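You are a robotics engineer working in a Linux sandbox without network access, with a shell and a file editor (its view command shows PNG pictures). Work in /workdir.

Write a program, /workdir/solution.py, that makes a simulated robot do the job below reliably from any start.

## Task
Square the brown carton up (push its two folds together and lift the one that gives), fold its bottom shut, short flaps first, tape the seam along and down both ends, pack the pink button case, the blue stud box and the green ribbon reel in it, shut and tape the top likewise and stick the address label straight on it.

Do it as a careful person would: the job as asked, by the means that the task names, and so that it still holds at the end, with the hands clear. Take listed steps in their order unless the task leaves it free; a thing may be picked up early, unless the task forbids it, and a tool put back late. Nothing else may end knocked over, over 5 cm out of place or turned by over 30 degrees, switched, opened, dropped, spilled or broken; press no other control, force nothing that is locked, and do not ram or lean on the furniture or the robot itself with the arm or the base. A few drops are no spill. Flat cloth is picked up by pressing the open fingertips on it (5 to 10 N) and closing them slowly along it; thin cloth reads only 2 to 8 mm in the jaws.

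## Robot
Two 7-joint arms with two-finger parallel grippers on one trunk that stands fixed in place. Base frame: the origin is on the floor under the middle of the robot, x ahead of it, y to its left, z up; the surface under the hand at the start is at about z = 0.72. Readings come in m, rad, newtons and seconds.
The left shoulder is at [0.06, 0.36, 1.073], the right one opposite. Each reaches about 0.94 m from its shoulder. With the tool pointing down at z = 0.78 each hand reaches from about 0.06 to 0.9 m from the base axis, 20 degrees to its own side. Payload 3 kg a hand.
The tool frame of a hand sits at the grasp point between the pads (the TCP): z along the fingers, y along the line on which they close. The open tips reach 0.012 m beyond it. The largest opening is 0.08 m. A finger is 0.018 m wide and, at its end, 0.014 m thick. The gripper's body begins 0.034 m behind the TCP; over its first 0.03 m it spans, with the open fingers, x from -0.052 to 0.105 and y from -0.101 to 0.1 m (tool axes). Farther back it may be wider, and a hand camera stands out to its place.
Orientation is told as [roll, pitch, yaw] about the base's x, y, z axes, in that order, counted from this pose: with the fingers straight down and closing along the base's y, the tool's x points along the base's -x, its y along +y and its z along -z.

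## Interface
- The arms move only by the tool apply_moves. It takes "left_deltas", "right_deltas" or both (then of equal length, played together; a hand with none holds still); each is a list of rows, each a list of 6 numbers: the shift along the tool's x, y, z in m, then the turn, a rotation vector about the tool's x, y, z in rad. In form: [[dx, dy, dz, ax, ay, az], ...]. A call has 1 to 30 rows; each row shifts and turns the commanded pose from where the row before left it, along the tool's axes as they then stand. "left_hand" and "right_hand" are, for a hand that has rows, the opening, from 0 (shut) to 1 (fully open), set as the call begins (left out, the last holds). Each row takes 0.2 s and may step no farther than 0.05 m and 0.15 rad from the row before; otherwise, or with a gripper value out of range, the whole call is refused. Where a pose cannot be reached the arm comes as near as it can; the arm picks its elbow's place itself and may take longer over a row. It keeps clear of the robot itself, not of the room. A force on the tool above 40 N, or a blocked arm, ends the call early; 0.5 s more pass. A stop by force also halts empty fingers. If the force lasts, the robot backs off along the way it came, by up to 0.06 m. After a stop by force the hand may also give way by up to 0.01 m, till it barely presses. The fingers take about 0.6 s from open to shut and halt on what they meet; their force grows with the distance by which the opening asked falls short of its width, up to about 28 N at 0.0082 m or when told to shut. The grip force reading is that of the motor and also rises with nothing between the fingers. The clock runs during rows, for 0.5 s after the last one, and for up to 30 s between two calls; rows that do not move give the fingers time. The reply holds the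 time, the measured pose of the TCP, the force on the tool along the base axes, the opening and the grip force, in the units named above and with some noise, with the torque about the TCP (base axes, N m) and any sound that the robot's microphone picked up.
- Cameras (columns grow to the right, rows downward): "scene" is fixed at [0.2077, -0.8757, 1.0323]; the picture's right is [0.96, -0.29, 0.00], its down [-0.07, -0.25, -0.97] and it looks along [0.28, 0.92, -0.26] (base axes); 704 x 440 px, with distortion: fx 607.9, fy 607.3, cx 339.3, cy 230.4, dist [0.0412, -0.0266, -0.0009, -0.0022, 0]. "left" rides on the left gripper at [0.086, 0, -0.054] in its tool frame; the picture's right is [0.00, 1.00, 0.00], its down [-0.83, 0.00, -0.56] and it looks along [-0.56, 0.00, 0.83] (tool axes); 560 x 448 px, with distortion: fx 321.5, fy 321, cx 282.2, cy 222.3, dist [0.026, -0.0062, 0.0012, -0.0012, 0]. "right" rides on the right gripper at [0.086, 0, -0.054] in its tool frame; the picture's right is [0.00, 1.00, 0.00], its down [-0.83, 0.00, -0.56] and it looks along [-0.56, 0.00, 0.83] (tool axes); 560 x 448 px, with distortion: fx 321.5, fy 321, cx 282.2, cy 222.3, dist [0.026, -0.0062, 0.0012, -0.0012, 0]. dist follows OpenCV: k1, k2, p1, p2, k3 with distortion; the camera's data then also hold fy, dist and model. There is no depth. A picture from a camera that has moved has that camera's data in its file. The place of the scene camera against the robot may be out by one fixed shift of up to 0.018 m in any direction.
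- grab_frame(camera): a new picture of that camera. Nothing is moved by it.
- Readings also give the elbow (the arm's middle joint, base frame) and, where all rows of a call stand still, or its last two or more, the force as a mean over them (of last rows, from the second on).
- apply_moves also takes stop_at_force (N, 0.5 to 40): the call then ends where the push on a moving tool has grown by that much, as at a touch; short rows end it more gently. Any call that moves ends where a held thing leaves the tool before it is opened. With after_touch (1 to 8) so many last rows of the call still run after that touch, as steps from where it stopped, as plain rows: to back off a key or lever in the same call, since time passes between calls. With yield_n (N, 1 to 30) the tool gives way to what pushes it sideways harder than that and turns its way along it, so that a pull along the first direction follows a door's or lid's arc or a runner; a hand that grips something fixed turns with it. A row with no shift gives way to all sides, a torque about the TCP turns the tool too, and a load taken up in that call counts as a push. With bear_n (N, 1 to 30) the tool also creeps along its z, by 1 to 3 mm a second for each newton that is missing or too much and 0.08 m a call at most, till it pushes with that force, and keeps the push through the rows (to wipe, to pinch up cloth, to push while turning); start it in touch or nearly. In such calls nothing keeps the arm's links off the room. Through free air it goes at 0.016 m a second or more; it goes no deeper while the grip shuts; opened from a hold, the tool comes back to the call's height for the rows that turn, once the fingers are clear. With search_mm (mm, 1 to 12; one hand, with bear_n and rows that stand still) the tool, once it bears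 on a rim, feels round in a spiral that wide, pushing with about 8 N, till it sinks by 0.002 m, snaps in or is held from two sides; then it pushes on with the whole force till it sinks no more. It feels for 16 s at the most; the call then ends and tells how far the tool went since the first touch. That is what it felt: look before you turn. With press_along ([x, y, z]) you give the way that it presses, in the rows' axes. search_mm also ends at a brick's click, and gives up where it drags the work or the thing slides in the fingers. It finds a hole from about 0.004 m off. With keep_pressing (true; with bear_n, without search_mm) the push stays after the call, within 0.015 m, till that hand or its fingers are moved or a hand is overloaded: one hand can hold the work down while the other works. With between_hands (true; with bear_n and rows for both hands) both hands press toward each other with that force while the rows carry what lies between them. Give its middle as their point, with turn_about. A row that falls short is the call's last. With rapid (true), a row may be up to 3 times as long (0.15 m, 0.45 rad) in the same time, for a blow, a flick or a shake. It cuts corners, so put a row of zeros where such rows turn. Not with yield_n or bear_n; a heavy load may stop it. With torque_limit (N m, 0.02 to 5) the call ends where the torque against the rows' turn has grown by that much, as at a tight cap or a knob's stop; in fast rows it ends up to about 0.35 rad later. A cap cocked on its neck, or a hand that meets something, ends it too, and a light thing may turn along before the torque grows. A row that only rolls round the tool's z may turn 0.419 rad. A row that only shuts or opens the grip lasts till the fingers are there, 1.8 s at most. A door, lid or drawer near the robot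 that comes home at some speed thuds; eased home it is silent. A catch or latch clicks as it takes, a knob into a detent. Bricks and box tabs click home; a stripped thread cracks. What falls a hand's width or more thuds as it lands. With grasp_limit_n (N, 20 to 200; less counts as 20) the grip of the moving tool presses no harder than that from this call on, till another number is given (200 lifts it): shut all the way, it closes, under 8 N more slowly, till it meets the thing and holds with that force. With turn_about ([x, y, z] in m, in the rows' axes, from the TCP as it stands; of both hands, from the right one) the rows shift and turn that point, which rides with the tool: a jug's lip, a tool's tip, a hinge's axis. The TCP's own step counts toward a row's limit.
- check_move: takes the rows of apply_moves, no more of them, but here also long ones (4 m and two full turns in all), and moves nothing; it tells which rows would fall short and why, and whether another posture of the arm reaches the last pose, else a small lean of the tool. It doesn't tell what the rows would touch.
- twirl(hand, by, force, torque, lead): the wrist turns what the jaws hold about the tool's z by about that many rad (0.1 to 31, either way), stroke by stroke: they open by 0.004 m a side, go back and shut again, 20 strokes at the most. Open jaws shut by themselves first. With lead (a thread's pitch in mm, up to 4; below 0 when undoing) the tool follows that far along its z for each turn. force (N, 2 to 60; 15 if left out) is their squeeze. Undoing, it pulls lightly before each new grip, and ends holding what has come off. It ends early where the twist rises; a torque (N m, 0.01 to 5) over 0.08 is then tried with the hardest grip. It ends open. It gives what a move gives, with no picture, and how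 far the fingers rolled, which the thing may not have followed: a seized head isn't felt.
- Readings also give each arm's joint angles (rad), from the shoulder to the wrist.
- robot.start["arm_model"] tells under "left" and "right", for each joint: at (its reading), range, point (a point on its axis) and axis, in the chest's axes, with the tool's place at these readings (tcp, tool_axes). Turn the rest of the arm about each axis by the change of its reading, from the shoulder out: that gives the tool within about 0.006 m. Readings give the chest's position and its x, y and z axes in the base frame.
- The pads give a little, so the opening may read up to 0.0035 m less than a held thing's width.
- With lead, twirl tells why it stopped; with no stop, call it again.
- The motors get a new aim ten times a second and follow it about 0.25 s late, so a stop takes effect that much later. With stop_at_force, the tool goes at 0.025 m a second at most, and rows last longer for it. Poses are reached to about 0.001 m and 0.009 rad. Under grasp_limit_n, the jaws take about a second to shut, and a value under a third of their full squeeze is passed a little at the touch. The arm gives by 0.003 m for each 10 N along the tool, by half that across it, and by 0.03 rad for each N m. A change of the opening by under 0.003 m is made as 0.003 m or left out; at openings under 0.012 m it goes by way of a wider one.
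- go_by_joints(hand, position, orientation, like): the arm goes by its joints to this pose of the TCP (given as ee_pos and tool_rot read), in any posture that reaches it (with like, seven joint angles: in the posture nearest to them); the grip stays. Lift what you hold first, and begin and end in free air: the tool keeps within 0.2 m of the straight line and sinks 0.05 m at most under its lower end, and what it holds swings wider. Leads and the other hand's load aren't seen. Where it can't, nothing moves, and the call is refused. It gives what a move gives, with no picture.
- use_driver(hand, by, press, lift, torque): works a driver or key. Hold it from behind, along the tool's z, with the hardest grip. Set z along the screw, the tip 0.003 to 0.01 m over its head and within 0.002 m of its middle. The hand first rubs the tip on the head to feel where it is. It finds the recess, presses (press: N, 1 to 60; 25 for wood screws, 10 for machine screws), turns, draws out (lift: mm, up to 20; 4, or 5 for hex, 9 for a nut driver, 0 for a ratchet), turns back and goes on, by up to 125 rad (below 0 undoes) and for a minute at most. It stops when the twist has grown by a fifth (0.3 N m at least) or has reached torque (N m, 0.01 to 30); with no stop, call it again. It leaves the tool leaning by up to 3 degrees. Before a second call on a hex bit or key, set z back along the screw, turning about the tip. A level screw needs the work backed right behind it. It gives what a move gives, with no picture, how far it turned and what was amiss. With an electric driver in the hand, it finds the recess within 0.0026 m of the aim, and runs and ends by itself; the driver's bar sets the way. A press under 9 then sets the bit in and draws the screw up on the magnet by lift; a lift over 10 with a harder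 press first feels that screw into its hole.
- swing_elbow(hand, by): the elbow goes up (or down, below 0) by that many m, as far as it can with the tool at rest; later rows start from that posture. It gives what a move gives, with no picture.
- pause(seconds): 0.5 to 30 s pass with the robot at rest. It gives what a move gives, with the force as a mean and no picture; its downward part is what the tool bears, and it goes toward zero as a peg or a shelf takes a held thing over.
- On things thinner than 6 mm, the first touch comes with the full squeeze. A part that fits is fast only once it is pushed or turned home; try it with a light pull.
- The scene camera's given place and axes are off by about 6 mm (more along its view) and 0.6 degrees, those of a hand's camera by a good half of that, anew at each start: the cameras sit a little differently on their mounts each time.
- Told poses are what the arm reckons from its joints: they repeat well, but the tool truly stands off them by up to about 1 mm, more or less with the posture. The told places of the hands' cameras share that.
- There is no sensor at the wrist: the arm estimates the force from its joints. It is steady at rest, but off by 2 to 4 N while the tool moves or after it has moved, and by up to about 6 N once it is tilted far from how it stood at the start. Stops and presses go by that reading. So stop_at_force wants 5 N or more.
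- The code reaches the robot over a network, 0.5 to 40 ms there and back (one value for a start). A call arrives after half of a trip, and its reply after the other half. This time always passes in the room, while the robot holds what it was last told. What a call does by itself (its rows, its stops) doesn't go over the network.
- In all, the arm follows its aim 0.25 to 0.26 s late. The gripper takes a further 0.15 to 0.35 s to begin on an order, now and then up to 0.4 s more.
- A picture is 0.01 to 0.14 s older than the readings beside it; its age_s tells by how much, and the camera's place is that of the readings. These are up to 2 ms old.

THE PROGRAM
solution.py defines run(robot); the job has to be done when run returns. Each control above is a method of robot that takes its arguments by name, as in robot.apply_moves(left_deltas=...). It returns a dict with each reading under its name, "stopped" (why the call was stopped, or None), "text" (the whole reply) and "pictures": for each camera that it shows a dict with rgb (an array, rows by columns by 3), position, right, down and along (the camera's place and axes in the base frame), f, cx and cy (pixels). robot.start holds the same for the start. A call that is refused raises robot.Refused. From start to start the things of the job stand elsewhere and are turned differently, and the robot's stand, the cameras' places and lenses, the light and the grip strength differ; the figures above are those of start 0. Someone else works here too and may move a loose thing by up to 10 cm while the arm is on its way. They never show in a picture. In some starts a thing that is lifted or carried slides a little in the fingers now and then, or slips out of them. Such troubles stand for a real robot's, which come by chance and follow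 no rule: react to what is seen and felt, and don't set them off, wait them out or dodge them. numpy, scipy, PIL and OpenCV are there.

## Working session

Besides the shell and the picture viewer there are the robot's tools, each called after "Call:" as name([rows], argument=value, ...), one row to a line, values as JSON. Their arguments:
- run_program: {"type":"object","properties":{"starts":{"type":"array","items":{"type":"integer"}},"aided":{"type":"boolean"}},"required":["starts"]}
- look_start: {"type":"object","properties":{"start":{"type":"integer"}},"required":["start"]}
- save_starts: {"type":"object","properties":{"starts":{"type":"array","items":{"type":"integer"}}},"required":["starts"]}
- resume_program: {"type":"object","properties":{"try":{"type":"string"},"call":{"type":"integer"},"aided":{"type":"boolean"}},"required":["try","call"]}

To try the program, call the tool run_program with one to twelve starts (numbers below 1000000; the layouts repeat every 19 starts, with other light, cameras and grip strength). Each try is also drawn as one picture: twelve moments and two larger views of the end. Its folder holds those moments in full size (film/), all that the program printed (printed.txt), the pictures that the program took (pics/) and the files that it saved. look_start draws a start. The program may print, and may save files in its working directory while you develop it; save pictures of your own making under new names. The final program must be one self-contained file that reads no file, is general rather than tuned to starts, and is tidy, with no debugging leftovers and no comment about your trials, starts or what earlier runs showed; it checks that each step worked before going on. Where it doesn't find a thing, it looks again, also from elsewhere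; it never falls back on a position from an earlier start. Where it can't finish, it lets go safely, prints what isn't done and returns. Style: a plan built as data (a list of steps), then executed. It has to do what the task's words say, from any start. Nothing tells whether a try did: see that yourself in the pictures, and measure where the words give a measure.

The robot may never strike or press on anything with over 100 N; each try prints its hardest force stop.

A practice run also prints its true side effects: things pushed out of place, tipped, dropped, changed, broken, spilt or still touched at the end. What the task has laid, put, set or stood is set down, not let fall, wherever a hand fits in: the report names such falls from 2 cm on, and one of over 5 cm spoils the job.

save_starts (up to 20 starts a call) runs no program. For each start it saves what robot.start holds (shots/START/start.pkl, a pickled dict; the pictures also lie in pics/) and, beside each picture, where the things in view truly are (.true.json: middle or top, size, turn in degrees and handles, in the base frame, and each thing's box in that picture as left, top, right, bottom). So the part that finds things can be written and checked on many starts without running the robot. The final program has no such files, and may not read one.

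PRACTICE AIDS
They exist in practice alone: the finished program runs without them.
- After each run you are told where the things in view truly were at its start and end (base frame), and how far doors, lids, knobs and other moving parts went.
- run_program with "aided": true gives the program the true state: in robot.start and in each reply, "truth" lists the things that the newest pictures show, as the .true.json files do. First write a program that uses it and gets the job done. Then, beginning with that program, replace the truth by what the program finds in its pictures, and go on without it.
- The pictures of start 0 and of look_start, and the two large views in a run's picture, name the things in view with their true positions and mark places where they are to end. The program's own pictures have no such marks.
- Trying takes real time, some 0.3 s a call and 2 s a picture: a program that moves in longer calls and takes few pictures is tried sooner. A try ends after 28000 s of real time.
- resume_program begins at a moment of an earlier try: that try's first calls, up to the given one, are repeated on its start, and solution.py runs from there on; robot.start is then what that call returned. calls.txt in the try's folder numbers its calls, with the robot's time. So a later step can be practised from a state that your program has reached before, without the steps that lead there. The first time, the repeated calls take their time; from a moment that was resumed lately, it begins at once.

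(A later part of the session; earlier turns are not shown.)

```bash
cd /workdir; cat src/c_rig.py
```

```text
# ---------------------------------------------------------------- obstacles and motion

class Trouble(Exception):
    """A step did not go as it should."""


def require(condition, complaint):
    if not condition:
        raise Trouble(complaint)


Box = namedtuple("Box", "frame half")
Leg = namedtuple("Leg", "poses step gap hold", defaults=(0.02, None, 0))
Motion = namedtuple("Motion", "legs work note onward", defaults=((), None, {}))
STAND = [Box(shift(-0.1, 0, 0.54), vec(0.27, 0.6, 0.2)), Box(shift(-0.167, 0, 1.2), vec(0.05, 0.05, 0.5)),
         Box(shift(-0.09, 0, 1.55), vec(0.12, 0.06, 0.12))]
CREEP, GENTLE = 0.0018, 0.006
ROOMY = 0.04
TRAVEL_GAP = 0.028
ARMS_APART = 0.005
ELBOW_LEVER = 0.3
JOINT_WEIGHTS = vec(1, 1, 0.8, 0.8, 0.5, 0.4, 0.2)
REST = vec(-0.2, -0.6, 0, 2.45, 0, 1.29, -0.2)


def box_gap(balls, boxes):
    """Least distance of each set of balls from the boxes."""
    gap = np.full(balls.shape[:-2], 1.0)
    flat = balls.reshape(-1, 4)
    for frame, half in boxes if len(flat) else ():
        beyond = np.abs((flat[:, :3] - frame[:3, 3]) @ frame[:3, :3]).T - half[:, None]
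        outside = np.maximum(beyond, 0)
        distance = np.sqrt((outside * outside).sum(0)) + np.minimum(beyond.max(0), 0) - flat[:, 3]
        gap = np.minimum(gap, distance.reshape(balls.shape[:-1]).min(-1))
    return gap


def paths_of(legs):
    """Each hand's poses through the legs; a hand that a pose doesn't name stays where it is."""
    poses = [each for leg in legs for each in leg.poses]
    now = {hand: next(each[hand] for each in poses if hand in each) for hand in HANDS if any(hand in each for each in poses)}
    paths = {hand: [] for hand in now}
    for each in poses:
        now.update(each)
        for hand in now:
            paths[hand].append(now[hand])
    return paths


def with_lead_in(motion, keep):
    """Where a first pose is too near the shoulder to be taken by the joints, the motion begins farther out."""
    first = {hand: path[0] for hand, path in paths_of(motion.legs).items()}
    entry = dict(first)
    for hand, target in first.items():
        outward = (target @ shift(z=-FLANGE_TO_TCP))[:2, 3] - shoulder(hand)[:2]
        for distance in () if hand in keep else (0, 0.025, 0.05, 0.075):
            entry[hand] = shift(*outward * distance / np.linalg.norm(outward)) @ target
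            if len(postures(hand, entry[hand])) >= 30:
                break
        else:
            entry[hand] = target
    return motion._replace(legs=[motion.legs[0]._replace(poses=[entry, first] + motion.legs[0].poses)] + motion.legs[1:])


def merit(first, second, between=1.0):
    return min(first[0], second[0], between, ROOMY) + first[1] + second[1]


class Rig:
    """The robot, with what is known of the room around it."""

    def __init__(self, robot):
        self.robot = robot
        self.reading = dict(robot.start)
        self.aim = {hand: self.measured(hand) for hand in HANDS}
        self.load = {hand: NOTHING for hand in HANDS}
        self.obstacles = {"stand": STAND}
        self.sounds = []
        self.random = np.random.default_rng(0)

    def call(self, control, **arguments):
        try:
            reply = getattr(self.robot, control)(**arguments)
        except self.robot.Refused as refusal:
            raise Trouble(f"the robot refused {control}: {refusal}") from refusal
        self.reading.update(reply)
        self.sounds += [sound.strip() for sound in str(reply.get("heard", "")).split(",") if sound]
        return reply

    def measured(self, hand):
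        axes = Rotation.from_euler("xyz", self.reading[hand + "_tool_rot"]).as_matrix()
        return pose(self.reading[hand + "_ee_pos"], axes) @ DOWN

    def joints(self, hand):
        return vec(*self.reading[hand + "_joint angles"])

    def force(self, hand):
        return vec(*self.reading[hand + "_wrist_force"])

    def give(self, hand):
        """How far a hand is pushed off its aim."""
        return (self.measured(hand) - self.aim[hand])[:3, 3]

    def gap(self, hand):
        return self.reading[hand + "_finger_gap"]

    def wait(self, seconds):
        self.call("pause", seconds=seconds)

    def move(self, paths, gap=None, step=0.035, bumps=2):
        """Plays tool paths, {hand: [pose, ...]}. Where a slow one is stopped at a touch, it creeps on from there."""
        steps = subdivide(self.aim, paths, step, min(0.12, 0.03 + 5 * step))
        for first in range(0, max(map(len, steps.values())), 30):
            parts, arguments = {hand: poses[first:first + 30] for hand, poses in steps.items()}, {}
            for hand, part in parts.items():
                arguments[hand + "_deltas"] = [difference(a, b).tolist() for a, b in zip([self.aim[hand]] + part, part)]
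                if gap is not None:
                    arguments[hand + "_hand"] = gap / FULL_GAP
            reply = self.call("apply_moves", **arguments)
            if reply["stopped"] or "out of reach" in reply["text"]:
                self.aim = {hand: self.measured(hand) for hand in HANDS}
                require(bumps and step <= GENTLE and "force" in str(reply["stopped"]), reply["stopped"] or "a pose was out of reach")
                row = first + np.argmin(sum(vec(*(apart(self.aim[hand], each) for each in part)) for hand, part in parts.items()))
                self.move({hand: poses[row:row + 3] for hand, poses in steps.items()}, gap, CREEP, 0)
                self.move({hand: poses[row + 3:] or poses[-1:] for hand, poses in steps.items()}, gap, step, bumps - 1)
                return
            self.aim.update({hand: part[-1] for hand, part in parts.items()})

    def boxes(self, without=()):
        return [box for name, boxes in self.obstacles.items() if name not in without for box in boxes]

    def balls(self, hand, joints=None, gap=None):
        fingers = finger_balls(self.gap(hand) if gap is None else gap)
        return arm_balls(hand, self.joints(hand) if joints is None else joints, np.vstack([fingers, self.load[hand]]))

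    def tool_gap(self, balls, work=()):
        """Distance of a hand's balls from the room. At work, the hand may touch the work and its fingers the table."""
        body = len(HAND_BALLS)
        return np.minimum(box_gap(balls[..., :body, :], self.boxes(work)),
                          box_gap(balls[..., body:, :], self.boxes((*work, "table") if work else ())))

    def widest(self, hand, motion):
        gaps = [leg.gap for leg in motion.legs if leg.gap is not None and hand in leg.poses[-1]]
        return max(gaps, default=self.gap(hand))

    def hand_balls(self, motion):
        """The balls of each hand alone along a motion."""
        for hand, path in paths_of(motion.legs).items():
            poses = np.array(subdivide({hand: path[0]}, {hand: path + motion.onward.get(hand, [])}, 0.02, 0.15)[hand])
            balls = np.vstack([HAND_BALLS, finger_balls(self.widest(hand, motion)), self.load[hand]])
            yield placed_balls(poses[:, :3, 3], poses[:, :3, :3], balls)

    def hand_gap(self, motion):
        """Distance of the hands alone from the room: a quick test before the arms are planned."""
        return min(self.tool_gap(balls, motion.work).min() for balls in self.hand_balls(motion))

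    def sweeps(self, hand, first, steps, gap, work):
        """Follows a path from each first posture; gives (clearance, ease, posture, balls on the way), the best first."""
        found = []
        for joints in follow(hand, first, steps):
            balls = self.balls(hand, joints, gap)
            if not found:
                hand_room = min(self.tool_gap(balls[:, ARM_BALLS:], work).min(),
                                box_gap(balls[:, WRIST_BALLS:ARM_BALLS], self.boxes(work)).min())
            room = min(hand_room, box_gap(balls[:, BASE_BALLS:WRIST_BALLS], self.boxes()).min(), own_gap(balls).min())
            room = min(room, ELBOW_LEVER * (JOINT_HIGH[3] - joints[:, 3].max()) - 0.004)
            margin, swing = joint_margin(joints).min(), np.abs(np.diff(joints, axis=0)).max()
            ease = (0.03 * min(margin, 0.4) + 0.1 * min(margin, 0.1) - 0.02 * max(swing - 0.4, 0)
                    - 0.001 * np.abs(joints[0] - self.joints(hand)).sum())
            found.append((room, ease, joints[0], balls))
        return sorted(found, key=lambda sweep: -min(sweep[0], ROOMY) - sweep[1])

    def rate(self, motion, keep=()):
        """The clearance that a motion leaves, and the best postures to begin it in; a hand without a part goes to rest.

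        The hands in keep stay in the postures that they have.
        """
        paths = paths_of(motion.legs)
        starts = {hand: self.aim[hand] if hand in keep else path[0] for hand, path in paths.items()}
        steps = subdivide(starts, paths, 0.03, 0.14)
        sweeps = []
        for hand, path in paths.items():
            first = self.joints(hand)[None] if hand in keep else postures(hand, starts[hand])
            onward = subdivide({hand: path[-1]}, {hand: motion.onward.get(hand, path[-1:])}, 0.03, 0.14)[hand]
            first = first[::max(1, len(first) // 16)]
            sweeps.append(self.sweeps(hand, first, steps[hand] + onward, self.widest(hand, motion), motion.work) if len(first) else [])
            if not sweeps[-1]:
                return -1.0, None
        together = len(steps[hand]) + 1
        hands = (*paths, OTHER[hand])[:2]
        if len(paths) == 1:
            sweeps.append([(1.0, 0.0, REST, self.balls(OTHER[hand], None if OTHER[hand] in keep else REST))])
        best = (-9, None, None)
        for a, b in sorted(itertools.product(*sweeps), key=lambda pair: -merit(*pair)):
            if merit(a, b) <= best[0]:
                break
            between = ball_gap(a[3][:together], b[3][:together]).min() - ARMS_APART
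            if merit(a, b, between) > best[0]:
                goals = {hand: sweep[2] for hand, sweep in zip(hands, (a, b)) if hand not in keep}
                best = (merit(a, b, between), min(a[0], b[0], between), goals)
        return best[1:]

    def choose(self, motions, keep=(), enough=ROOMY / 2, tries=10):
        """The first motion that leaves enough room, else the roomiest: (clearance, postures, motion)."""
        motions = list(motions)
        quick = [min(self.hand_gap(motion), enough) for motion in motions]
        best = (-1.0, None, None)
        for index in np.argsort(-np.round(quick, 3), kind="stable")[:tries]:
            if best[0] >= quick[index] - 0.002:
                break
            motion = with_lead_in(motions[index], keep)
            room, goals = self.rate(motion, keep)
            if room > best[0]:
                best = (room, goals, motion)
        return best

    def clearance(self, hand, joints, others):
        balls = self.balls(hand, joints)
        return np.minimum.reduce([box_gap(balls[:, BASE_BALLS:], self.boxes()), own_gap(balls), ball_gap(balls, others)])

    def route(self, hand, goal, standing, attempts):
        """Joint angles to pass on a clear way to one arm's goal, or None: two random trees are grown till they meet."""
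        start, others = standing[hand], self.balls(OTHER[hand], standing[OTHER[hand]])[0]
        ends = np.array([start, goal])
        end_room = self.clearance(hand, ends, others)

        def advance(first, last):
            """The farthest clear point on a straight leg; near a tight end the way may be as tight as that end."""
            leg = np.linspace(first, last, int(np.abs(last - first).max() / 0.04) + 2)
            away = np.abs(leg[:, None] - ends).max(-1)
            needed = np.minimum(TRAVEL_GAP, (end_room - 0.002 + 0.04 * away).min(1))
            blocked = np.flatnonzero(self.clearance(hand, leg, others) < needed)
            return leg[max(blocked[0] - 2, 0)] if len(blocked) else last

        def reaches(first, last):
            return advance(first, last) is last

        def grow(tree, target):
            branch = min(tree, key=lambda nodes: np.linalg.norm((nodes[-1] - target) * JOINT_WEIGHTS))
            tree.append(branch + [advance(branch[-1], target)])
            return tree[-1]

        if reaches(start, goal):
            return [goal]
        trees = [[start]], [[goal]]
        for attempt in range(attempts):
            around = (start, goal, REST, (start + goal) / 2)[self.random.integers(4)]
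            sample = around + self.random.normal(size=7) * self.random.uniform(0.15, 0.8)
            own = grow(trees[attempt % 2], np.clip(sample, JOINT_LOW + 0.25, JOINT_HIGH - 0.25))
            other = grow(trees[1 - attempt % 2], own[-1])
            if other[-1] is own[-1]:
                way = own + other[-2::-1] if attempt % 2 == 0 else other + own[-2::-1]
                short = [0]
                while short[-1] < len(way) - 1:
                    short.append(next((k for k in range(len(way) - 1, short[-1] + 1, -1) if reaches(way[short[-1]], way[k])),
                                      short[-1] + 1))
                return [way[k] for k in short[1:]]
        return None

    def travel(self, hand, route):
        """Goes by the joints, in legs short enough to stay on the checked way; by rows where a leg is refused."""
        for end in route:
            legs = np.linspace(self.joints(hand), end, math.ceil(np.abs(end - self.joints(hand)).max()) + 1)[1:]
            for joints in np.clip(legs, JOINT_LOW + 0.2, JOINT_HIGH - 0.2):
                target = tool_pose(hand, joints)
                try:
                    reply = self.call("go_by_joints", hand=hand, position=target[:3, 3].tolist(), like=joints.tolist(),
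                                      orientation=Rotation.from_matrix((target @ DOWN)[:3, :3]).as_euler("xyz").tolist())
                except Trouble:
                    self.move({hand: [tool_pose(hand, between) for between in np.linspace(self.joints(hand), joints, 10)[1:]]})
                    continue
                if reply["stopped"]:
                    self.aim = {each: self.measured(each) for each in HANDS}
                    raise Trouble(reply["stopped"])
                self.aim[hand] = target

    def routes(self, order, attempts):
        """A route for each (hand, goal) in the order, or None. No arm goes nearer to the other one than it has to be in the end."""
        def apart_at(joints):
            return ball_gap(*(self.balls(hand, joints[hand]) for hand in HANDS))[0]

        standing, routes = {hand: self.joints(hand) for hand in HANDS}, []
        needed = min(TRAVEL_GAP, apart_at(standing | dict(order)))
        for hand, goal in order:
            if apart_at(standing | {hand: goal}) < needed:
                return None
            ways = [way for way in (self.route(hand, goal, standing, attempts) for _ in range(3 if attempts else 1)) if way]
            if not ways:
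                return None
            routes.append((hand, min(ways, key=lambda way: np.abs(np.diff([standing[hand], *way], axis=0) * JOINT_WEIGHTS).sum())))
            standing[hand] = goal
        return routes

    def take_postures(self, goals):
        """Brings the arms to joint goals one after the other, in an order for which there is a way, a straight one if possible."""
        goals = {hand: goal for hand, goal in goals.items() if goal is not REST or np.abs(self.joints(hand) - REST).max() > 0.2}
        if not goals:
            return
        orders = [list(goals.items()), list(goals.items())[::-1]][:len(goals)]
        orders += [[(hand, REST)] + order for order in orders for hand, _ in order[1:]]
        routes = next(filter(None, (self.routes(order, attempts) for attempts in (0, 40, 400) for order in orders)), None)
        require(routes, "the arms find no way to their places")
        for hand, route in routes:
            self.travel(hand, route)

    def park(self, *hands):
        self.take_postures({hand: REST for hand in hands})

    def prepare(self, motions, keep=(), least=0.0, **limits):
        """Chooses among motions and brings the hands to the first poses of the chosen one."""
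        room, goals, motion = self.choose(motions, keep, **limits)
        if room < least:
            raise Trouble("there is no room for the hands")
        for _ in range(3):
            self.take_postures(goals)
            goals = {hand: joints for hand, joints in goals.items() if np.abs(self.joints(hand) - joints).max() > 0.2}
            if not goals or self.rate(motion, HANDS)[0] > min(room, ROOMY / 2) - 0.005:
                return motion
        raise Trouble("the arms don't take the postures that they need")

    def play(self, legs):
        for leg in legs:
            self.move(paths_of([leg]), leg.gap, leg.step)
            if leg.hold:
                self.wait(leg.hold)

    def perform(self, motions, **limits):
        motion = self.prepare(motions, **limits)
        self.play(motion.legs)
        return motion

    def back_off(self, holding):
        """The hands leave whatever they touch: one that holds something goes up, an empty one first opens and draws back."""
        self.aim, paths = {hand: self.measured(hand) for hand in HANDS}, {}
        for hand in HANDS:
            if hand in holding:
                paths[hand] = [self.aim[hand], raised(self.aim[hand], 0.1)]
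            elif box_gap(self.balls(hand)[:, ARM_BALLS:], self.boxes())[0] < ROOMY:
                self.move({hand: [self.aim[hand]]}, min(self.gap(hand) + 0.014, FULL_GAP))
                paths[hand] = [self.aim[hand] @ shift(z=-0.03), raised(self.aim[hand] @ shift(z=-0.03), 0.08)]
        if paths:
            self.move(paths, step=0.01)

    def picture(self, camera):
        return self.call("grab_frame", camera=camera)["pictures"][camera]
```

```bash
cd /workdir; cat src/k_job.py
```

```text
# ---------------------------------------------------------------- the steps of the job

Sight = namedtuple("Sight", "obstacle boxes middle distance views")
Taken = namedtuple("Taken", "name tool gap")
WIDTHS = {"tape gun": HANDLE_WIDTH, "label": 0.0, **{name: 2 * half[1] for name, half in GOODS.items()}}
BOTH_SIDES = [{"left": (tilt, -left), "right": (tilt, right)}
              for tilt, left, right in ((28, 70, 70), (28, 50, 90), (28, 90, 50), (35, 60, 60), (35, 100, 100), (20, 90, 90))]
BOTH_ENDS = [{"left": (tilt, -left), "right": (tilt, right)} for tilt in (48, 40) for left, right in ((90, 70), (70, 50), (100, 90))]


def from_above(*hands):
    return [{hand: (tilt, -SIDE[hand] * heading)} for tilt in (12, 25) for heading in (0, 45, 90, -45, 135) for hand in hands]


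SIGHTS = {
    "flat carton": Sight("carton", flat_boxes, lambda frame: carry(frame, (0, -0.07, 0)), 0.38, BOTH_SIDES),
    "squared carton": Sight("carton", tube_boxes, lambda frame: carry(frame, (0, 0, 0.09)), 0.36, BOTH_SIDES),
    "lying carton": Sight("carton", lambda frame: tube_boxes(frame, 0.085), lambda frame: carry(frame, (0, 0, 0.09)), 0.36, BOTH_SIDES),
    "carton": Sight("carton", standing_boxes, lambda carton: carry(carton.frame, (0, 0, carton.rim)), 0.33, BOTH_SIDES),
    "tape gun": Sight("gun", gun_boxes, lambda frame: carry(frame, (-0.12, 0.04, 0)), 0.33, from_above("right")),
    "label": Sight("feeder", feeder_boxes, lambda frame: frame[:3, 3], 0.24, from_above("left")),
    **{name: Sight(name, functools.partial(goods_boxes, name), lambda frame: frame[:3, 3], 0.27, from_above(*HANDS)) for name in GOODS}}


def frame_of(state):
    return state.frame if isinstance(state, Standing) else state


def same_place(name, first, second):
    return second is not None and apart(frame_of(first), frame_of(second), 0 if name == REEL else 0.04) < 0.008


class Job:
    """What is known of the things, and the steps. A step looks first, checks its outcome and may be done again after trouble."""

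    def __init__(self, robot):
        self.rig = Rig(robot)
        self.eyes = Eyes(self.rig)
        self.where, self.unsure, self.taken, self.packed = {}, set(), {}, {}
        self.views, self.attempt = [], 0
        self.places = self.swept = self.gun_rest = self.label_spin = self.label_place = None

    # knowing where things are

    def note(self, name, state):
        self.where[name] = state
        self.rig.obstacles[SIGHTS[name].obstacle] = SIGHTS[name].boxes(state)

    def loose_goods(self):
        return [name for name in GOODS if name in self.rig.obstacles]

    def watch(self):
        """Notices those of the goods that the last views show to be gone from their places."""
        for name in self.loose_goods():
            if is_gone(name, self.views, self.where[name], self.rig.boxes((name, "table"))):
                self.unsure.add(name)

    def identify(self, guesses):
        """Looks which of the guesses, {name: state}, holds; from other sides and all over the table if none is made out."""
        name, guess = next(iter(guesses.items()))
        sight, self.views, state = SIGHTS[name], [], None
        self.note(name, guess)
        for attempt, factor in enumerate((1, 1.3, 1.15)):
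            self.views += self.eyes.look(sight.middle(guess), sight.distance * factor, sight.views[attempt:])
            (_, state), name = max(((recognise(each, self.views, guesses[each]), each) for each in guesses), key=lambda pair: pair[0][0])
            if state is not None:
                break
        if state is None and name in SIGNS:
            state = discover(name, self.eyes.sweep(6), self.eyes.table)
        require(state is not None, f"the {name} is not to be seen")
        self.note(name, state)
        self.watch()
        self.unsure.discard(name)
        return name

    def locate(self, name, expected=None):
        self.identify({name: self.where[name] if expected is None else expected})
        return self.where[name]

    def known(self, name):
        return self.locate(name) if name in self.unsure else self.where[name]

    # going to things, taking them and letting go

    def approach(self, name, motions):
        """Plays the first leg of a motion toward a thing and looks from there; if it is not as thought, begins anew."""
        trusted = False
        for _ in range(4):
            state = self.known(name)
            motion = self.rig.prepare(motions(state))
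            self.rig.play(motion.legs[:1])
            if trusted or same_place(name, state, recognise(name, [*map(self.eyes.view, paths_of(motion.legs))], state)[1]):
                return motion._replace(legs=motion.legs[1:])
            self.rig.play([Leg(motion.legs[0].poses[::-1])])
            trusted = same_place(name, state, self.locate(name))
        raise Trouble(f"the {name} doesn't stay in its place")

    def handle(self, name, legs):
        """Plays legs in which a thing may be taken or let go, and checks that it is between the fingers meanwhile."""
        rig = self.rig
        for leg in legs:
            hand = next(iter(leg.poses[-1]))
            opening = rig.gap(hand)
            rig.play([leg])
            if leg.gap:
                self.released(hand)
            elif name in WIDTHS and (leg.gap == 0 or hand in self.taken):
                require(abs(rig.gap(hand) - WIDTHS[name]) < 0.004, f"the {name} is not between the fingers")
                self.taken.setdefault(hand, Taken(name, rig.aim[hand], opening))

    def act(self, name, motions):
        motion = self.approach(name, motions)
        self.handle(name, motion.legs)
        return motion

    def lift(self, name, motions, balls):
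        """Takes a thing off the table, by a motion whose note names the hand and the grip."""
        hand, grip = self.act(name, motions).note
        self.rig.load[hand] = held(balls, grip)
        del self.rig.obstacles[SIGHTS[name].obstacle]
        return hand, grip

    def set_down(self, name, motions):
        motion = self.rig.prepare(motions)
        self.handle(name, motion.legs)
        return motion.note

    def released(self, hand):
        self.taken.pop(hand, None)
        self.rig.load[hand] = NOTHING

    def recover(self):
        """After trouble: the hands leave the work, what they hold is put back, and no place is trusted any more."""
        rig = self.rig
        self.unsure = set(self.where)
        for hand, (name, _, _) in list(self.taken.items()):
            self.note(name, self.where[name])
            if rig.gap(hand) < WIDTHS[name] / 2:
                self.released(hand)
        rig.back_off(holding=self.taken)
        for hand, (name, tool, gap) in list(self.taken.items()):
            rig.perform(put_back_motions(hand, tool, gap, SIGHTS[name].obstacle))
            self.released(hand)

    # making room

    def survey(self):
        for name, state in self.eyes.survey(30 * self.attempt).items():
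            self.note(name, state)
        self.gun_rest = self.where["tape gun"]
        self.places, self.swept = Planner(self.rig).places(*(self.where[name] for name in ("flat carton", "tape gun", "label")))

    def grip_room(self, name, frame):
        return self.rig.choose(pick_motions(name, frame), enough=0.012)[0]

    def later_room(self, name, frame):
        """The room for taking one of the goods when its turn has come."""
        others = {key: self.rig.obstacles[key] for key in self.loose_goods()[self.loose_goods().index(name) + 1:]}
        return Planner(self.rig).access(name, frame, self.places.work, others)

    def shifts(self, name, start, end, carried):
        """The ways to bring one of the goods to another place: carried just over what lies between, or slid."""
        way = surface_points(sweep_boxes(lambda frame: goods_boxes(name, frame), start, end, 15), 0.01)
        around = self.rig.boxes((name, "table"))
        needed = min(0.012, box_gap(surface_points(goods_boxes(name, start), 0.01), around) - 0.002)
        free = [lift for lift in (0, 0.025, 0.05, 0.1)[:None if carried else 1] if box_gap(way + (0, 0, lift, 0), around) > needed]
        if free and carried:
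            yield from transfer_motions(name, start, end, max(free[0], 0.025))
        if 0 in free:
            yield from slide_motions(name, start, end)

    def relocate(self, name, swept, room_at):
        """Brings one of the goods to the nearest place outside the swept room where it can be taken; tells whether there was one."""
        start, carried = self.where[name], self.grip_room(name, self.where[name]) > 0.006
        crowd = [box for key in (*self.loose_goods(), "carton") if key != name for box in self.rig.obstacles[key]]
        spots = (spot for spot in Planner(self.rig).free_spots(name, start, swept, crowd) if any(self.shifts(name, start, spot, carried)))
        for spot in itertools.islice(spots, 60):
            if room_at(name, spot) > 0.011 and self.rig.choose(self.shifts(name, start, spot, carried), enough=0.012)[0] > 0.006:
                self.act(name, lambda frame: self.shifts(name, frame, spot, carried))
                self.locate(name, spot)
                return True
        return False

    def loosen(self, name):
        """Slides one of the goods out from where a hand has no room to take it; tells whether it did."""
        return self.grip_room(name, self.known(name)) < 0.007 and self.relocate(name, np.zeros((1, 4)), self.grip_room)

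    def make_room(self):
        """Moves those of the goods that are in the way or will be hard to get at, in an order in which that can be done."""
        for _ in range(3 * len(GOODS)):
            frames = {name: self.known(name) for name in self.loose_goods()}
            awkward = [name for name, frame in frames.items()
                       if box_gap(self.swept, goods_boxes(name, frame)) < 0.01 or self.later_room(name, frame) < 0.008]
            if not any(self.relocate(name, self.swept, self.later_room) for name in awkward) and not any(map(self.loosen, awkward)):
                break

    def keep_room(self):
        if self.unsure.intersection(self.loose_goods()) and not self.taken:
            self.make_room()

    # the carton

    def reshape(self, before, after, expected, action):
        """Brings the carton from one form into the next, unless an earlier attempt has done so after all."""
        guesses = {before: self.where[before], after: expected}
        if not self.attempt or self.identify(guesses) == before:
            action()
            require(self.identify({after: expected, before: self.where[before]}) == after, "the carton is as it was")

    def drag(self):
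        for _ in range(3):
            if apart(self.locate("flat carton"), self.places.flat) < 0.008:
                return
            self.act("flat carton", lambda frame: drag_motions(frame, self.places.flat))
            self.note("flat carton", self.places.flat)

    def open_up(self):
        rig = self.rig
        if self.attempt:
            self.drag()
        legs = self.approach("flat carton", square_motions).legs
        flat, over = self.where["flat carton"], len(legs) - 1 - len(OVER_THE_TOP)
        rig.play(legs[:3])
        require((rig.force("left") - rig.force("right")) @ flat[:3, 1] > 5, "the fold has slipped from the fingers")
        rig.play(legs[3:over])
        relief = 0.0
        for angle, leg in zip(OVER_THE_TOP, legs[over:]):
            outward = flat[:3, :3] @ vec(0, -cos(angle), sin(angle))
            relief += np.clip(0.7 * (rig.give("right") @ outward - 0.0045), -0.002, 0.005)
            rig.play([leg._replace(poses=[{"right": shift(*relief * outward) @ leg.poses[0]["right"]}])])
        rig.wait(6)
        rig.play(legs[-1:])

    def square(self):
        self.reshape("flat carton", "squared carton", self.where["flat carton"] @ SQUARED, self.open_up)

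    def stand(self):
        self.reshape("squared carton", "carton", Standing(self.places.work, BOTTOM_UP, 0, 0),
                     lambda: self.act("squared carton", lambda frame: stand_motions(frame, self.places.work)))

    def push_to(self, goal):
        self.act("carton", lambda carton: push_motions(carton, goal))
        require(apart(self.locate("carton", self.where["carton"]._replace(frame=goal)).frame, goal) < 0.025, "the carton didn't go along")

    def fold(self, motions, **flaps):
        """Folds flaps at the work place, to which the carton is first brought back if it has strayed."""
        if apart(self.known("carton").frame, self.places.work) > 0.04:
            self.push_to(self.places.work)
        self.act("carton", motions)
        return self.locate("carton", self.where["carton"]._replace(**flaps))

    def tuck(self):
        require(np.min(self.fold(tuck_motions, short=90).short) > 60, "a short flap stands up")

    def close(self):
        require(np.min(self.fold(close_motions, long=50).long) > 35, "a long flap stands up")

    def spread(self):
        require(np.max(self.fold(spread_motions, long=SPREAD).long) < -35, "a long flap stands in the way")

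    def turn_straight(self):
        self.push_to(turned(self.known("carton").frame, self.places.flip))

    def lay(self):
        self.reshape("carton", "lying carton", self.places.flip,
                     lambda: self.act("carton", lambda carton: lay_motions(carton.frame, self.places.flip)))

    def set_upright(self):
        self.reshape("lying carton", "carton", Standing(self.places.work, UPRIGHT, 0, 0),
                     lambda: self.act("lying carton", lambda frame: raise_motions(frame, self.places.work)))

    # the tape

    def take_gun(self):
        self.known("carton")
        self.locate("tape gun")
        self.lift("tape gun", lambda frame: gun_motions(frame, 0), GUN_BALLS)

    def gun_grip(self, carton):
        """Brings the gun to where the tape begins and sees how it then sits in the hand."""
        rig, sideways = self.rig, turn(X, 90)
        rig.perform(gun_look_motions(carton))
        view, tool = self.eyes.view("left"), rig.measured("right")
        frame = recognise("held gun", [view], tool @ np.linalg.inv(GUN_GRIP) @ sideways, radius=0.03)[1]
        require(frame is not None, "the tape gun doesn't sit right in the hand")
        return sideways @ np.linalg.inv(frame) @ tool

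    def dab(self, carton, grip, station, depth):
        """Pushes the roller on an end wall, deeper each time, till the tape is heard to take."""
        self.rig.sounds.clear()
        for more in (0, 0.003, 0.006, 0.009, 0.012):
            if "rip" not in self.rig.sounds:
                self.rig.play(dab_legs(carton, grip, station, depth + more))

    def tape(self):
        rig = self.rig
        carton = self.where["carton"]._replace(short=90, long=90)
        grip = self.gun_grip(carton)
        *holding, low, high, climb, roll, release = rig.prepare(tape_start_motions(carton, grip)).legs
        rig.play(holding)
        for leg, station in zip((low, high), TACK[-2:]):
            rig.play([leg])
            self.dab(carton, grip, station, 0.008)
        rig.sounds.clear()
        rig.play([climb, roll])
        require("rip" in rig.sounds and rig.gap("right") < HANDLE_WIDTH + 0.0018, "the roller doesn't lay tape on the lid")
        rig.play([release])
        self.note("carton", carton)
        rig.park("left")
        rig.play([Leg(roller_poses(carton, grip, ALONG), 0.004)])
        legs = rig.prepare(tape_end_motions(carton, grip), keep=("right",)).legs
        first, last = len(legs) - 4 - len(CUT), len(legs) - 3
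        rig.play(legs[:first])
        self.dab(carton, grip, DESCEND[-1], 0.006)
        for leg in legs[first:last]:
            if "snap" not in rig.sounds:
                rig.play([leg])
        rig.play(legs[last:])
        require("snap" in rig.sounds, "the tape is not cut")

    def return_gun(self):
        if not self.taken:
            if apart(self.locate("tape gun"), self.gun_rest) < 0.025:
                return
            self.take_gun()
        self.set_down("tape gun", gun_motions(self.gun_rest, 0.05))
        require(apart(self.locate("tape gun", self.gun_rest), self.gun_rest) < 0.03, "the tape gun doesn't lie in its place")

    def check_tape(self):
        carton = self.locate("carton")
        shares = tape_shares(self.eyes.look(lid(carton)[:3, 3], 0.36, BOTH_ENDS), carton)
        require(min(shares) > 0.6, "the tape doesn't run along the seam and down both ends")

    # the goods and the label

    def seen_packed(self, name):
        carton = self.locate("carton")
        along = place_inside(name, self.views, carton)
        if along is not None:
            self.packed[name] = 1 if along > 0 else -1
            self.rig.obstacles.pop(name, None)
        return along is not None

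    def pack(self, name):
        if self.attempt and self.seen_packed(name):
            return
        carton = self.known("carton")
        self.loosen(name)
        hand, grip = self.lift(name, lambda frame: pick_motions(name, frame), goods_balls(name))
        ends = [end for end in (1, -1) if name == REEL or end not in self.packed.values()]
        self.set_down(name, pack_motions(name, carton, ends, hand, grip))
        require(self.seen_packed(name), f"the {name} is not in the carton")

    def peel(self):
        self.known("carton")
        self.locate("label")
        self.label_spin = self.act("label", peel_motions).note
        self.rig.load["left"] = LABEL_BALLS
        points = carry(self.where["label"], grid(0.005, (-0.02, 0.05), (-0.03, 0.03)))
        require(tint_shares([self.eyes.view("left")], paper, points).filled(0).mean() < 0.4, "the label is still on the feeder")

    def stick(self):
        self.label_place = self.set_down("label", stick_motions(self.where["carton"], self.label_spin))

    def find_label(self):
        self.locate("carton")
        label = recognise("stuck label", self.views, self.label_place, radius=0.06)[1]
        require(label is not None, "the label doesn't lie on the lid")
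        return label

    def press(self):
        self.rig.perform(press_motions(self.find_label()))
        askew = (yaw_of(self.find_label()) - yaw_of(self.where["carton"].frame) + 45) % 90 - 45
        require(abs(askew) < 8, f"the label is {abs(askew):.0f} degrees askew")

    def clear_hands(self):
        self.rig.park(*HANDS)


# ---------------------------------------------------------------- the plan and its execution

Step = namedtuple("Step", "title action arguments back", defaults=((), 0))
ATTEMPTS = 4


def sealing(side):
    return [Step(f"fold the short {side} flaps in", Job.tuck),
            Step(f"fold the long {side} flaps down", Job.close),
            Step("take the tape gun", Job.take_gun),
            Step(f"tape the {side}", Job.tape, back=1),
            Step("put the tape gun back", Job.return_gun),
            Step(f"check the {side} tape", Job.check_tape, back=3)]


PLAN = [
    Step("look the table over", Job.survey),
    Step("move the goods out of the way", Job.make_room),
    Step("slide the flat carton to where there is room", Job.drag),
    Step("square the carton up", Job.square),
    Step("stand it bottom up", Job.stand),
    *sealing("bottom"),
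    Step("set the carton straight", Job.turn_straight),
    Step("lay it on its side", Job.lay),
    Step("stand it upright", Job.set_upright),
    Step("spread the long top flaps", Job.spread),
    *(Step(f"pack the {name}", Job.pack, (name,)) for name in GOODS),
    *sealing("top"),
    Step("peel the label off", Job.peel),
    Step("lay the label on the carton", Job.stick, back=1),
    Step("press the label down", Job.press),
    Step("take the hands away", Job.clear_hands)]


def tried(title, action, *arguments):
    try:
        action(*arguments)
    except Trouble as trouble:
        print(f"Could not {title}: {trouble}")
        return False
    return True


def execute(job, plan):
    """Does the steps in their order. After trouble it takes up again as many steps back as the failed one says."""
    index, failures = 0, [0] * len(plan)
    while index < len(plan) and failures[index] < ATTEMPTS:
        step, job.attempt = plan[index], failures[index]
        if tried(step.title, step.action, job, *step.arguments):
            index += 1
            tried("keep the goods out of the way", job.keep_room) or tried("let go", job.recover)
        else:
            failures[index] += 1
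            tried("let go", job.recover)
            index -= step.back if failures[index] < ATTEMPTS else 0
    if index < len(plan):
        tried("take the hands away", job.clear_hands)
        print("Not done:", "; ".join(step.title for step in plan[index:-1]))
    else:
        print("The carton is packed, taped and labelled.")


def run(robot):
    execute(Job(robot), PLAN)
```

```bash
cd /workdir; cat src/g_layout.py; cat src/dry.py; cat src/dry.sh; cat /tmp/r2.py
```

```text
# ---------------------------------------------------------------- choice of the places to work at

Places = namedtuple("Places", "flat work flip")
Trial = namedtuple("Trial", "carton motions gun", defaults=(False,))
SPARE = 0.018
SPREAD = -55


def surface_points(boxes, spacing=0.02):
    """Points on the boxes' upright faces, as balls without size."""
    points = []
    for frame, half in boxes:
        grid = np.array(list(itertools.product(*(np.linspace(-1, 1, math.ceil(2 * size / spacing) + 1) for size in half))))
        points.append(carry(frame, grid[np.abs(grid[:, :2]).max(1) == 1] * half))
    return np.pad(np.vstack(points), ((0, 0), (0, 1)))


def sweep_boxes(boxes_at, start, end, count=5):
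    return [box for part in np.linspace(0, 1, count) for box in boxes_at(blend(start, end, part))]


class Planner:
    """Tries motions out on a copy of the rig, in which the arms rest and the goods are left out."""

    def __init__(self, rig):
        self.rig = copy.copy(rig)
        self.room = {name: boxes for name, boxes in rig.obstacles.items() if name not in GOODS and name != "carton"}
        self.table = self.room["table"][0]

    def attempt(self, trial, goods=None):
        rig = self.rig
        rig.obstacles = {name: boxes for name, boxes in self.room.items() if name != "gun" or not trial.gun}
        rig.obstacles.update(goods or {}, carton=trial.carton)
        rig.load = {"left": NOTHING, "right": held(GUN_BALLS, GUN_GRIP) if trial.gun else NOTHING}
        rig.reading = {hand + "_joint angles": REST for hand in HANDS}
        rig.reading.update(left_finger_gap=FULL_GAP, right_finger_gap=HANDLE_WIDTH if trial.gun else FULL_GAP)
        room, _, motion = rig.choose(trial.motions, enough=SPARE)
        return room, motion

    def margin(self, boxes, overhang=0.0):
        """How far the boxes stay from the table's edges and from the things that are not to be moved."""
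        points = surface_points(boxes)
        inside = (self.table.half[:2] - np.abs(carry(np.linalg.inv(self.table.frame), points[:, :3])[:, :2])).min()
        return min(inside + overhang, box_gap(points, [box for name in self.room if name != "table" for box in self.room[name]]))

    def best_place(self, candidates, margin_at, trials_at):
        """The first candidate with room to spare for all its trials, else the roomiest; and what sweeps over the table there."""
        best = (0.0, None, None)
        for frame in candidates:
            room, swept = min(margin_at(frame), SPARE), []
            for trial in trials_at(frame):
                if room <= best[0] + 0.001:
                    break
                clearance, motion = self.attempt(trial)
                room = min(room, clearance)
                if motion:
                    swept += [surface_points(trial.carton)] + [balls.reshape(-1, 4) for balls in self.rig.hand_balls(motion)]
            if room > best[0] + 0.001:
                best = (room, frame, np.vstack(swept))
            if best[0] >= SPARE - 0.003:
                break
        if best[1] is None:
            raise Trouble("there is no room on the table to work in")
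        return best[1:]

    @staticmethod
    def around(x, y, yaw, steps):
        """Places on the table near a preferred one, the nearest first."""
        offsets = sorted(itertools.product(range(-2, 3), repeat=3), key=lambda each: sum(abs(k) ** 1.5 for k in each))
        return [place(x + a * steps[0], y + b * steps[1], TABLE, yaw + c * steps[2]) for a, b, c in offsets]

    def work_place(self, front, middle):
        """Where the flaps are folded and taped and the goods are packed: turned a little, for the sake of the gun hand."""
        def trials(frame):
            tube = turned(frame, np.eye(4))
            yield Trial(tube_boxes(tube), stand_motions(tube, frame))
            for rim, long in ((UPRIGHT, SPREAD), (BOTTOM_UP, 0)):
                shut, opened = Standing(frame, rim, 90, 90), Standing(frame, rim, 0, long)
                yield Trial(standing_boxes(shut), tape_start_motions(shut, GUN_GRIP), True)
                yield Trial(standing_boxes(opened), tuck_motions(opened))
                yield Trial(standing_boxes(opened._replace(short=90)), close_motions(opened))
                yield Trial(standing_boxes(shut), tape_end_motions(shut, GUN_GRIP), True)
            opened = Standing(frame, UPRIGHT, 0, 0)
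            yield Trial(standing_boxes(opened), spread_motions(opened))

        x = max(front + 0.115, 0.4)
        return self.best_place(self.around(x, middle, -16 - 160 * (x - 0.4), (0.012, 0.025, 5)),
                               lambda frame: self.margin(standing_boxes(Standing(frame, UPRIGHT, 0, 0)), 0.01), trials)

    def flip_place(self, work):
        def trials(frame):
            taped = Standing(turned(work, frame), BOTTOM_UP, 90, 90)
            yield Trial(standing_boxes(taped), lay_motions(taped.frame, frame))
            yield Trial(tube_boxes(frame, BOTTOM_UP / 2), raise_motions(frame, work))
            yield Trial(standing_boxes(taped._replace(frame=work)), push_motions(taped._replace(frame=work), taped.frame))

        return self.best_place(self.around(work[0, 3] + 0.04, work[1, 3], 0, (0.02, 0.02, 4)),
                               lambda frame: self.margin(tube_boxes(frame, 0.1)), trials)

    def flat_place(self, flat, work, front, middle):
        """Where the carton is squared: where it lies if there is room, else it is dragged."""
        def trials(frame):
            yield Trial(flat_boxes(frame), square_motions(frame))
            yield Trial(tube_boxes(frame @ SQUARED), stand_motions(frame @ SQUARED, work))
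            if frame is not flat:
                yield Trial(sweep_boxes(flat_boxes, flat, frame), drag_motions(flat, frame))

        def margin(frame):
            return SPARE if frame is flat else self.margin(sweep_boxes(flat_boxes, blend(flat, frame, 0.3), frame), 0.06) + 0.008

        return self.best_place([flat] + self.around(max(front + 0.115, 0.375), middle + 0.085, 3, (0.02, 0.022, 7)), margin, trials)

    def places(self, flat, gun, label):
        """The three places, and the balls of all that will sweep over the table at the goods' height."""
        front = self.table.frame[0, 3] - self.table.half[0]
        middle = (gun[1, 3] + label[1, 3]) / 2 + 0.02
        work, swept_work = self.work_place(front, middle)
        flip, swept_flip = self.flip_place(work)
        squaring, swept_flat = self.flat_place(flat, work, front, middle)
        fetching = [balls.reshape(-1, 4) for motion in (*gun_motions(gun, 0), *peel_motions(label))
                    for balls in self.rig.hand_balls(motion)]
        swept = np.vstack([swept_work, swept_flip, swept_flat, surface_points(sweep_boxes(tube_boxes, squaring @ SQUARED, work)), *fetching])
        return Places(squaring, work, flip), swept[swept[:, 2] - swept[:, 3] < TABLE + 0.05]

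    def access(self, name, frame, work, others):
        """The room for taking one of the goods from there once the open carton stands at the work place."""
        return self.attempt(Trial(standing_boxes(Standing(work, UPRIGHT, 0, SPREAD)), pick_motions(name, frame)), others)[0]

    def free_spots(self, name, frame, swept, crowd):
        """Places for one of the goods that are clear of the swept balls and the crowd of boxes, the nearest first."""
        grid = frame[:3, 3] + vec(*itertools.product(np.arange(-0.3, 0.3, 0.015), np.arange(-0.75, 0.75, 0.015), [0]))
        probes = np.pad(grid, ((0, 0), (0, 1)), constant_values=GOODS[name][1])[:, None]
        fixed = [box for key in self.room if key != "table" for box in self.room[key]]
        free = (box_gap(probes, fixed + crowd) > 0.012) & (box_gap(probes - (0, 0, 0.03, GOODS[name][1]), [self.table]) < -0.01)
        grid = grid[free][ball_gap(probes[free], swept) > 0.012]
        grid = grid[np.argsort(np.linalg.norm(grid - frame[:3, 3], axis=1))]
        while len(grid):
            spots = (place(*grid[0], yaw_of(frame) + angle) for angle in (0, 30, -30, 60, -60, 90)[:1 if name == REEL else None])
            spots = [spot for spot in spots if self.margin(boxes := goods_boxes(name, spot)) > 0.014
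                     and box_gap(surface_points(boxes), crowd) > 0.02 and box_gap(swept, boxes) > 0.018]
            yield from spots
            grid = grid[np.linalg.norm(grid - grid[0], axis=1) > (0.025 if spots else 0)]
"""dry run of the whole job on kinematics: python3 dry.py layouts...  (a layout >= 100 is a jittered one)"""
exec(open('/workdir/src/off.py').read())
import traceback
class Sim:
    class Refused(Exception): pass
    def __init__(s, rig):
        s.rig = rig; s.q = {h: rig.joints(h) for h in HANDS}; s.aim = {h: tool_pose(h, s.q[h]) for h in HANDS}; s.g = dict.fromkeys(HANDS, 0.08); s.width = 0; s.n = 0; s.worst = (1, '')
    def rep(s, **k):
        s.n += 1; r = dict(stopped=None, text='', heard='rip, snap' if s.n % 2 else 'rip')
        for h in HANDS:
            t = tool_pose(h, s.q[h]); r.update({h + '_ee_pos': t[:3, 3], h + '_tool_rot': Rotation.from_matrix((t @ DOWN)[:3, :3]).as_euler('xyz'), h + '_joint angles': s.q[h], h + '_finger_gap': s.g[h], h + '_wrist_force': (0, 10 * SIDE[h], 0)})
        return r | k
    def pause(s, seconds): return s.rep()
    def go_by_joints(s, hand, position, like, orientation):
        s.q[hand] = vec(*like) + 0.0; s.aim[hand] = tool_pose(hand, s.q[hand]); return s.rep()
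    def apply_moves(s, **a):
        for h in HANDS:
            if h + '_hand' in a: s.g[h] = a[h + '_hand'] * FULL_GAP or s.width
            for row in a.get(h + '_deltas', ()):
                s.aim[h] = s.aim[h] @ pose(row[:3], Rotation.from_rotvec(row[3:]).as_matrix()); w = follow(h, s.q[h], [s.aim[h]] * 2)
                if not len(w): s.aim[h] = tool_pose(h, s.q[h]); return s.rep(text='out of reach')
                s.q[h] = w[0, -1]
        g = ball_gap(*(s.rig.balls(h, s.q[h], s.g[h]) for h in HANDS))[0]
        if g < s.worst[0]: s.worst = (g, s.step)
        return s.rep()
recognise = lambda name, views, guess, **k: (1.0, guess)
is_gone = lambda *a: False
tape_shares = lambda *a: [1]
tint_shares = lambda *a: np.ma.zeros(3)
place_inside = lambda name, *a: 0.05 * Job.end
Eyes.view = lambda s, h: None
_handle, _set_down, _choose, _tp = Job.handle, Job.set_down, Rig.choose, Rig.take_postures
def handle(s, name, legs): s.rig.robot.width = WIDTHS.get(name, 0); return _handle(s, name, legs)
def set_down(s, *a): Job.end = _set_down(s, *a); return Job.end
Job.handle, Job.set_down = handle, set_down
_prepare = Rig.prepare
def choose(s, *a, **k): r = _choose(s, *a, **k); s.last = r; return r
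def prepare(s, *a, **k):
    try: return _prepare(s, *a, **k)
    finally:
        if s.last[0] < 0.008: OUT.append('%s:room %d' % (s.robot.step, 1000 * s.last[0]))
def tp(s, goals):
    t = time.process_time()
    try: _tp(s, goals)
    finally:
        if time.process_time() - t > 4: OUT.append('%s:route %.0fs' % (s.robot.step, time.process_time() - t))
Rig.choose, Rig.prepare, Rig.take_postures = choose, prepare, tp
def jitter(job, seed):
    """things moved about as between the layouts"""
    R = np.random.default_rng(seed); rig = job.rig; P = Planner(rig); old = dict(job.where)
    for _ in range(5000):
        for n, f in old.items():
            d = 0.04 if n in GOODS else 0.02
            job.note(n, place(*(f[:3, 3] + (*R.uniform(-d, d, 2), 0)), yaw_of(f) + R.uniform(-1, 1) * (180 if n in GOODS else 6)))
        keys = [SIGHTS[n].obstacle for n in old]
        if all(box_gap(surface_points(rig.obstacles[k], 0.01), rig.boxes((k, 'table'))) > (0.018 if k in GOODS else 0.002) for k in keys) and all(P.margin(rig.obstacles[k]) > -0.5 and box_gap(np.r_[job.where[k][:3, 3] - (0, 0, 0.1), 0][None], rig.obstacles['table']) < -0.04 for k in GOODS): return
    for n, f in old.items(): job.note(n, f)
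    OUT.append('nojitter')
def dry(st, stop=99):
    global OUT; OUT = []
    job = layout_job(st % 19 if st < 100 else (st - 100) % 19); rig = job.rig; sim = rig.robot = Sim(rig); rig.reading.update(sim.rep()); t0 = time.process_time(); rig.random = np.random.default_rng(st)
    if st >= 100: jitter(job, st)
    def survey(job):
        job.gun_rest = job.where['tape gun']; pf = '/tmp/off/places_%d.pkl' % st
        if os.environ.get('PLAN') or not os.path.exists(pf):
            pl, swept = Planner(rig).places(*(job.where[name] for name in ("flat carton", "tape gun", "label"))); pickle.dump((tuple(pl), swept), open(pf, 'wb'))
        pl, job.swept = pickle.load(open(pf, 'rb')); job.places = Places(*pl); OUT.append('%s %d %.0fs' % (fm(pl[1][:2, 3]), yaw_of(pl[1]), time.process_time() - t0))
    for i, step in enumerate(PLAN[:stop]):
        sim.step = i
        try: survey(job) if i == 0 else step.action(job, *step.arguments)
        except Trouble as e: OUT.append('%d FAIL %s' % (i, e)); job.failed = True; break
    print(st, '%.0fs' % (time.process_time() - t0), 'arms %d@%s' % (1000 * sim.worst[0], sim.worst[1]), '|', '; '.join(OUT), flush=True)
    return job
if __name__ == '__main__' and len(sys.argv) > 1:
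    for st in sys.argv[1:]: dry(int(st))
# dry.sh layouts...
printf "%s\n" "$@" | OMP_NUM_THREADS=1 xargs -P2 -n1 python3 /workdir/src/dry.py 2>&1 | sort -n | cut -c1-260
exec(open('/tmp/r.py').read().split("case('092_start22'")[0])
job,goals=case('094_start43',200,207,lambda job: tape_start_motions(shut(job),GUN_GRIP))
rig=job.rig
for attempts in (0,40,400):
  for order in ([('left',goals['left']),('right',goals['right'])],[('right',goals['right']),('left',goals['left'])],[('left',REST),('right',goals['right']),('left',goals['left'])],[('right',REST),('left',goals['left']),('right',goals['right'])]):
    t=time.time(); r=rig.routes(order,attempts); print(attempts,[h+('R' if g is REST else '') for h,g in order], r and [len(w) for _,w in r], '%.1f'%(time.time()-t))
```

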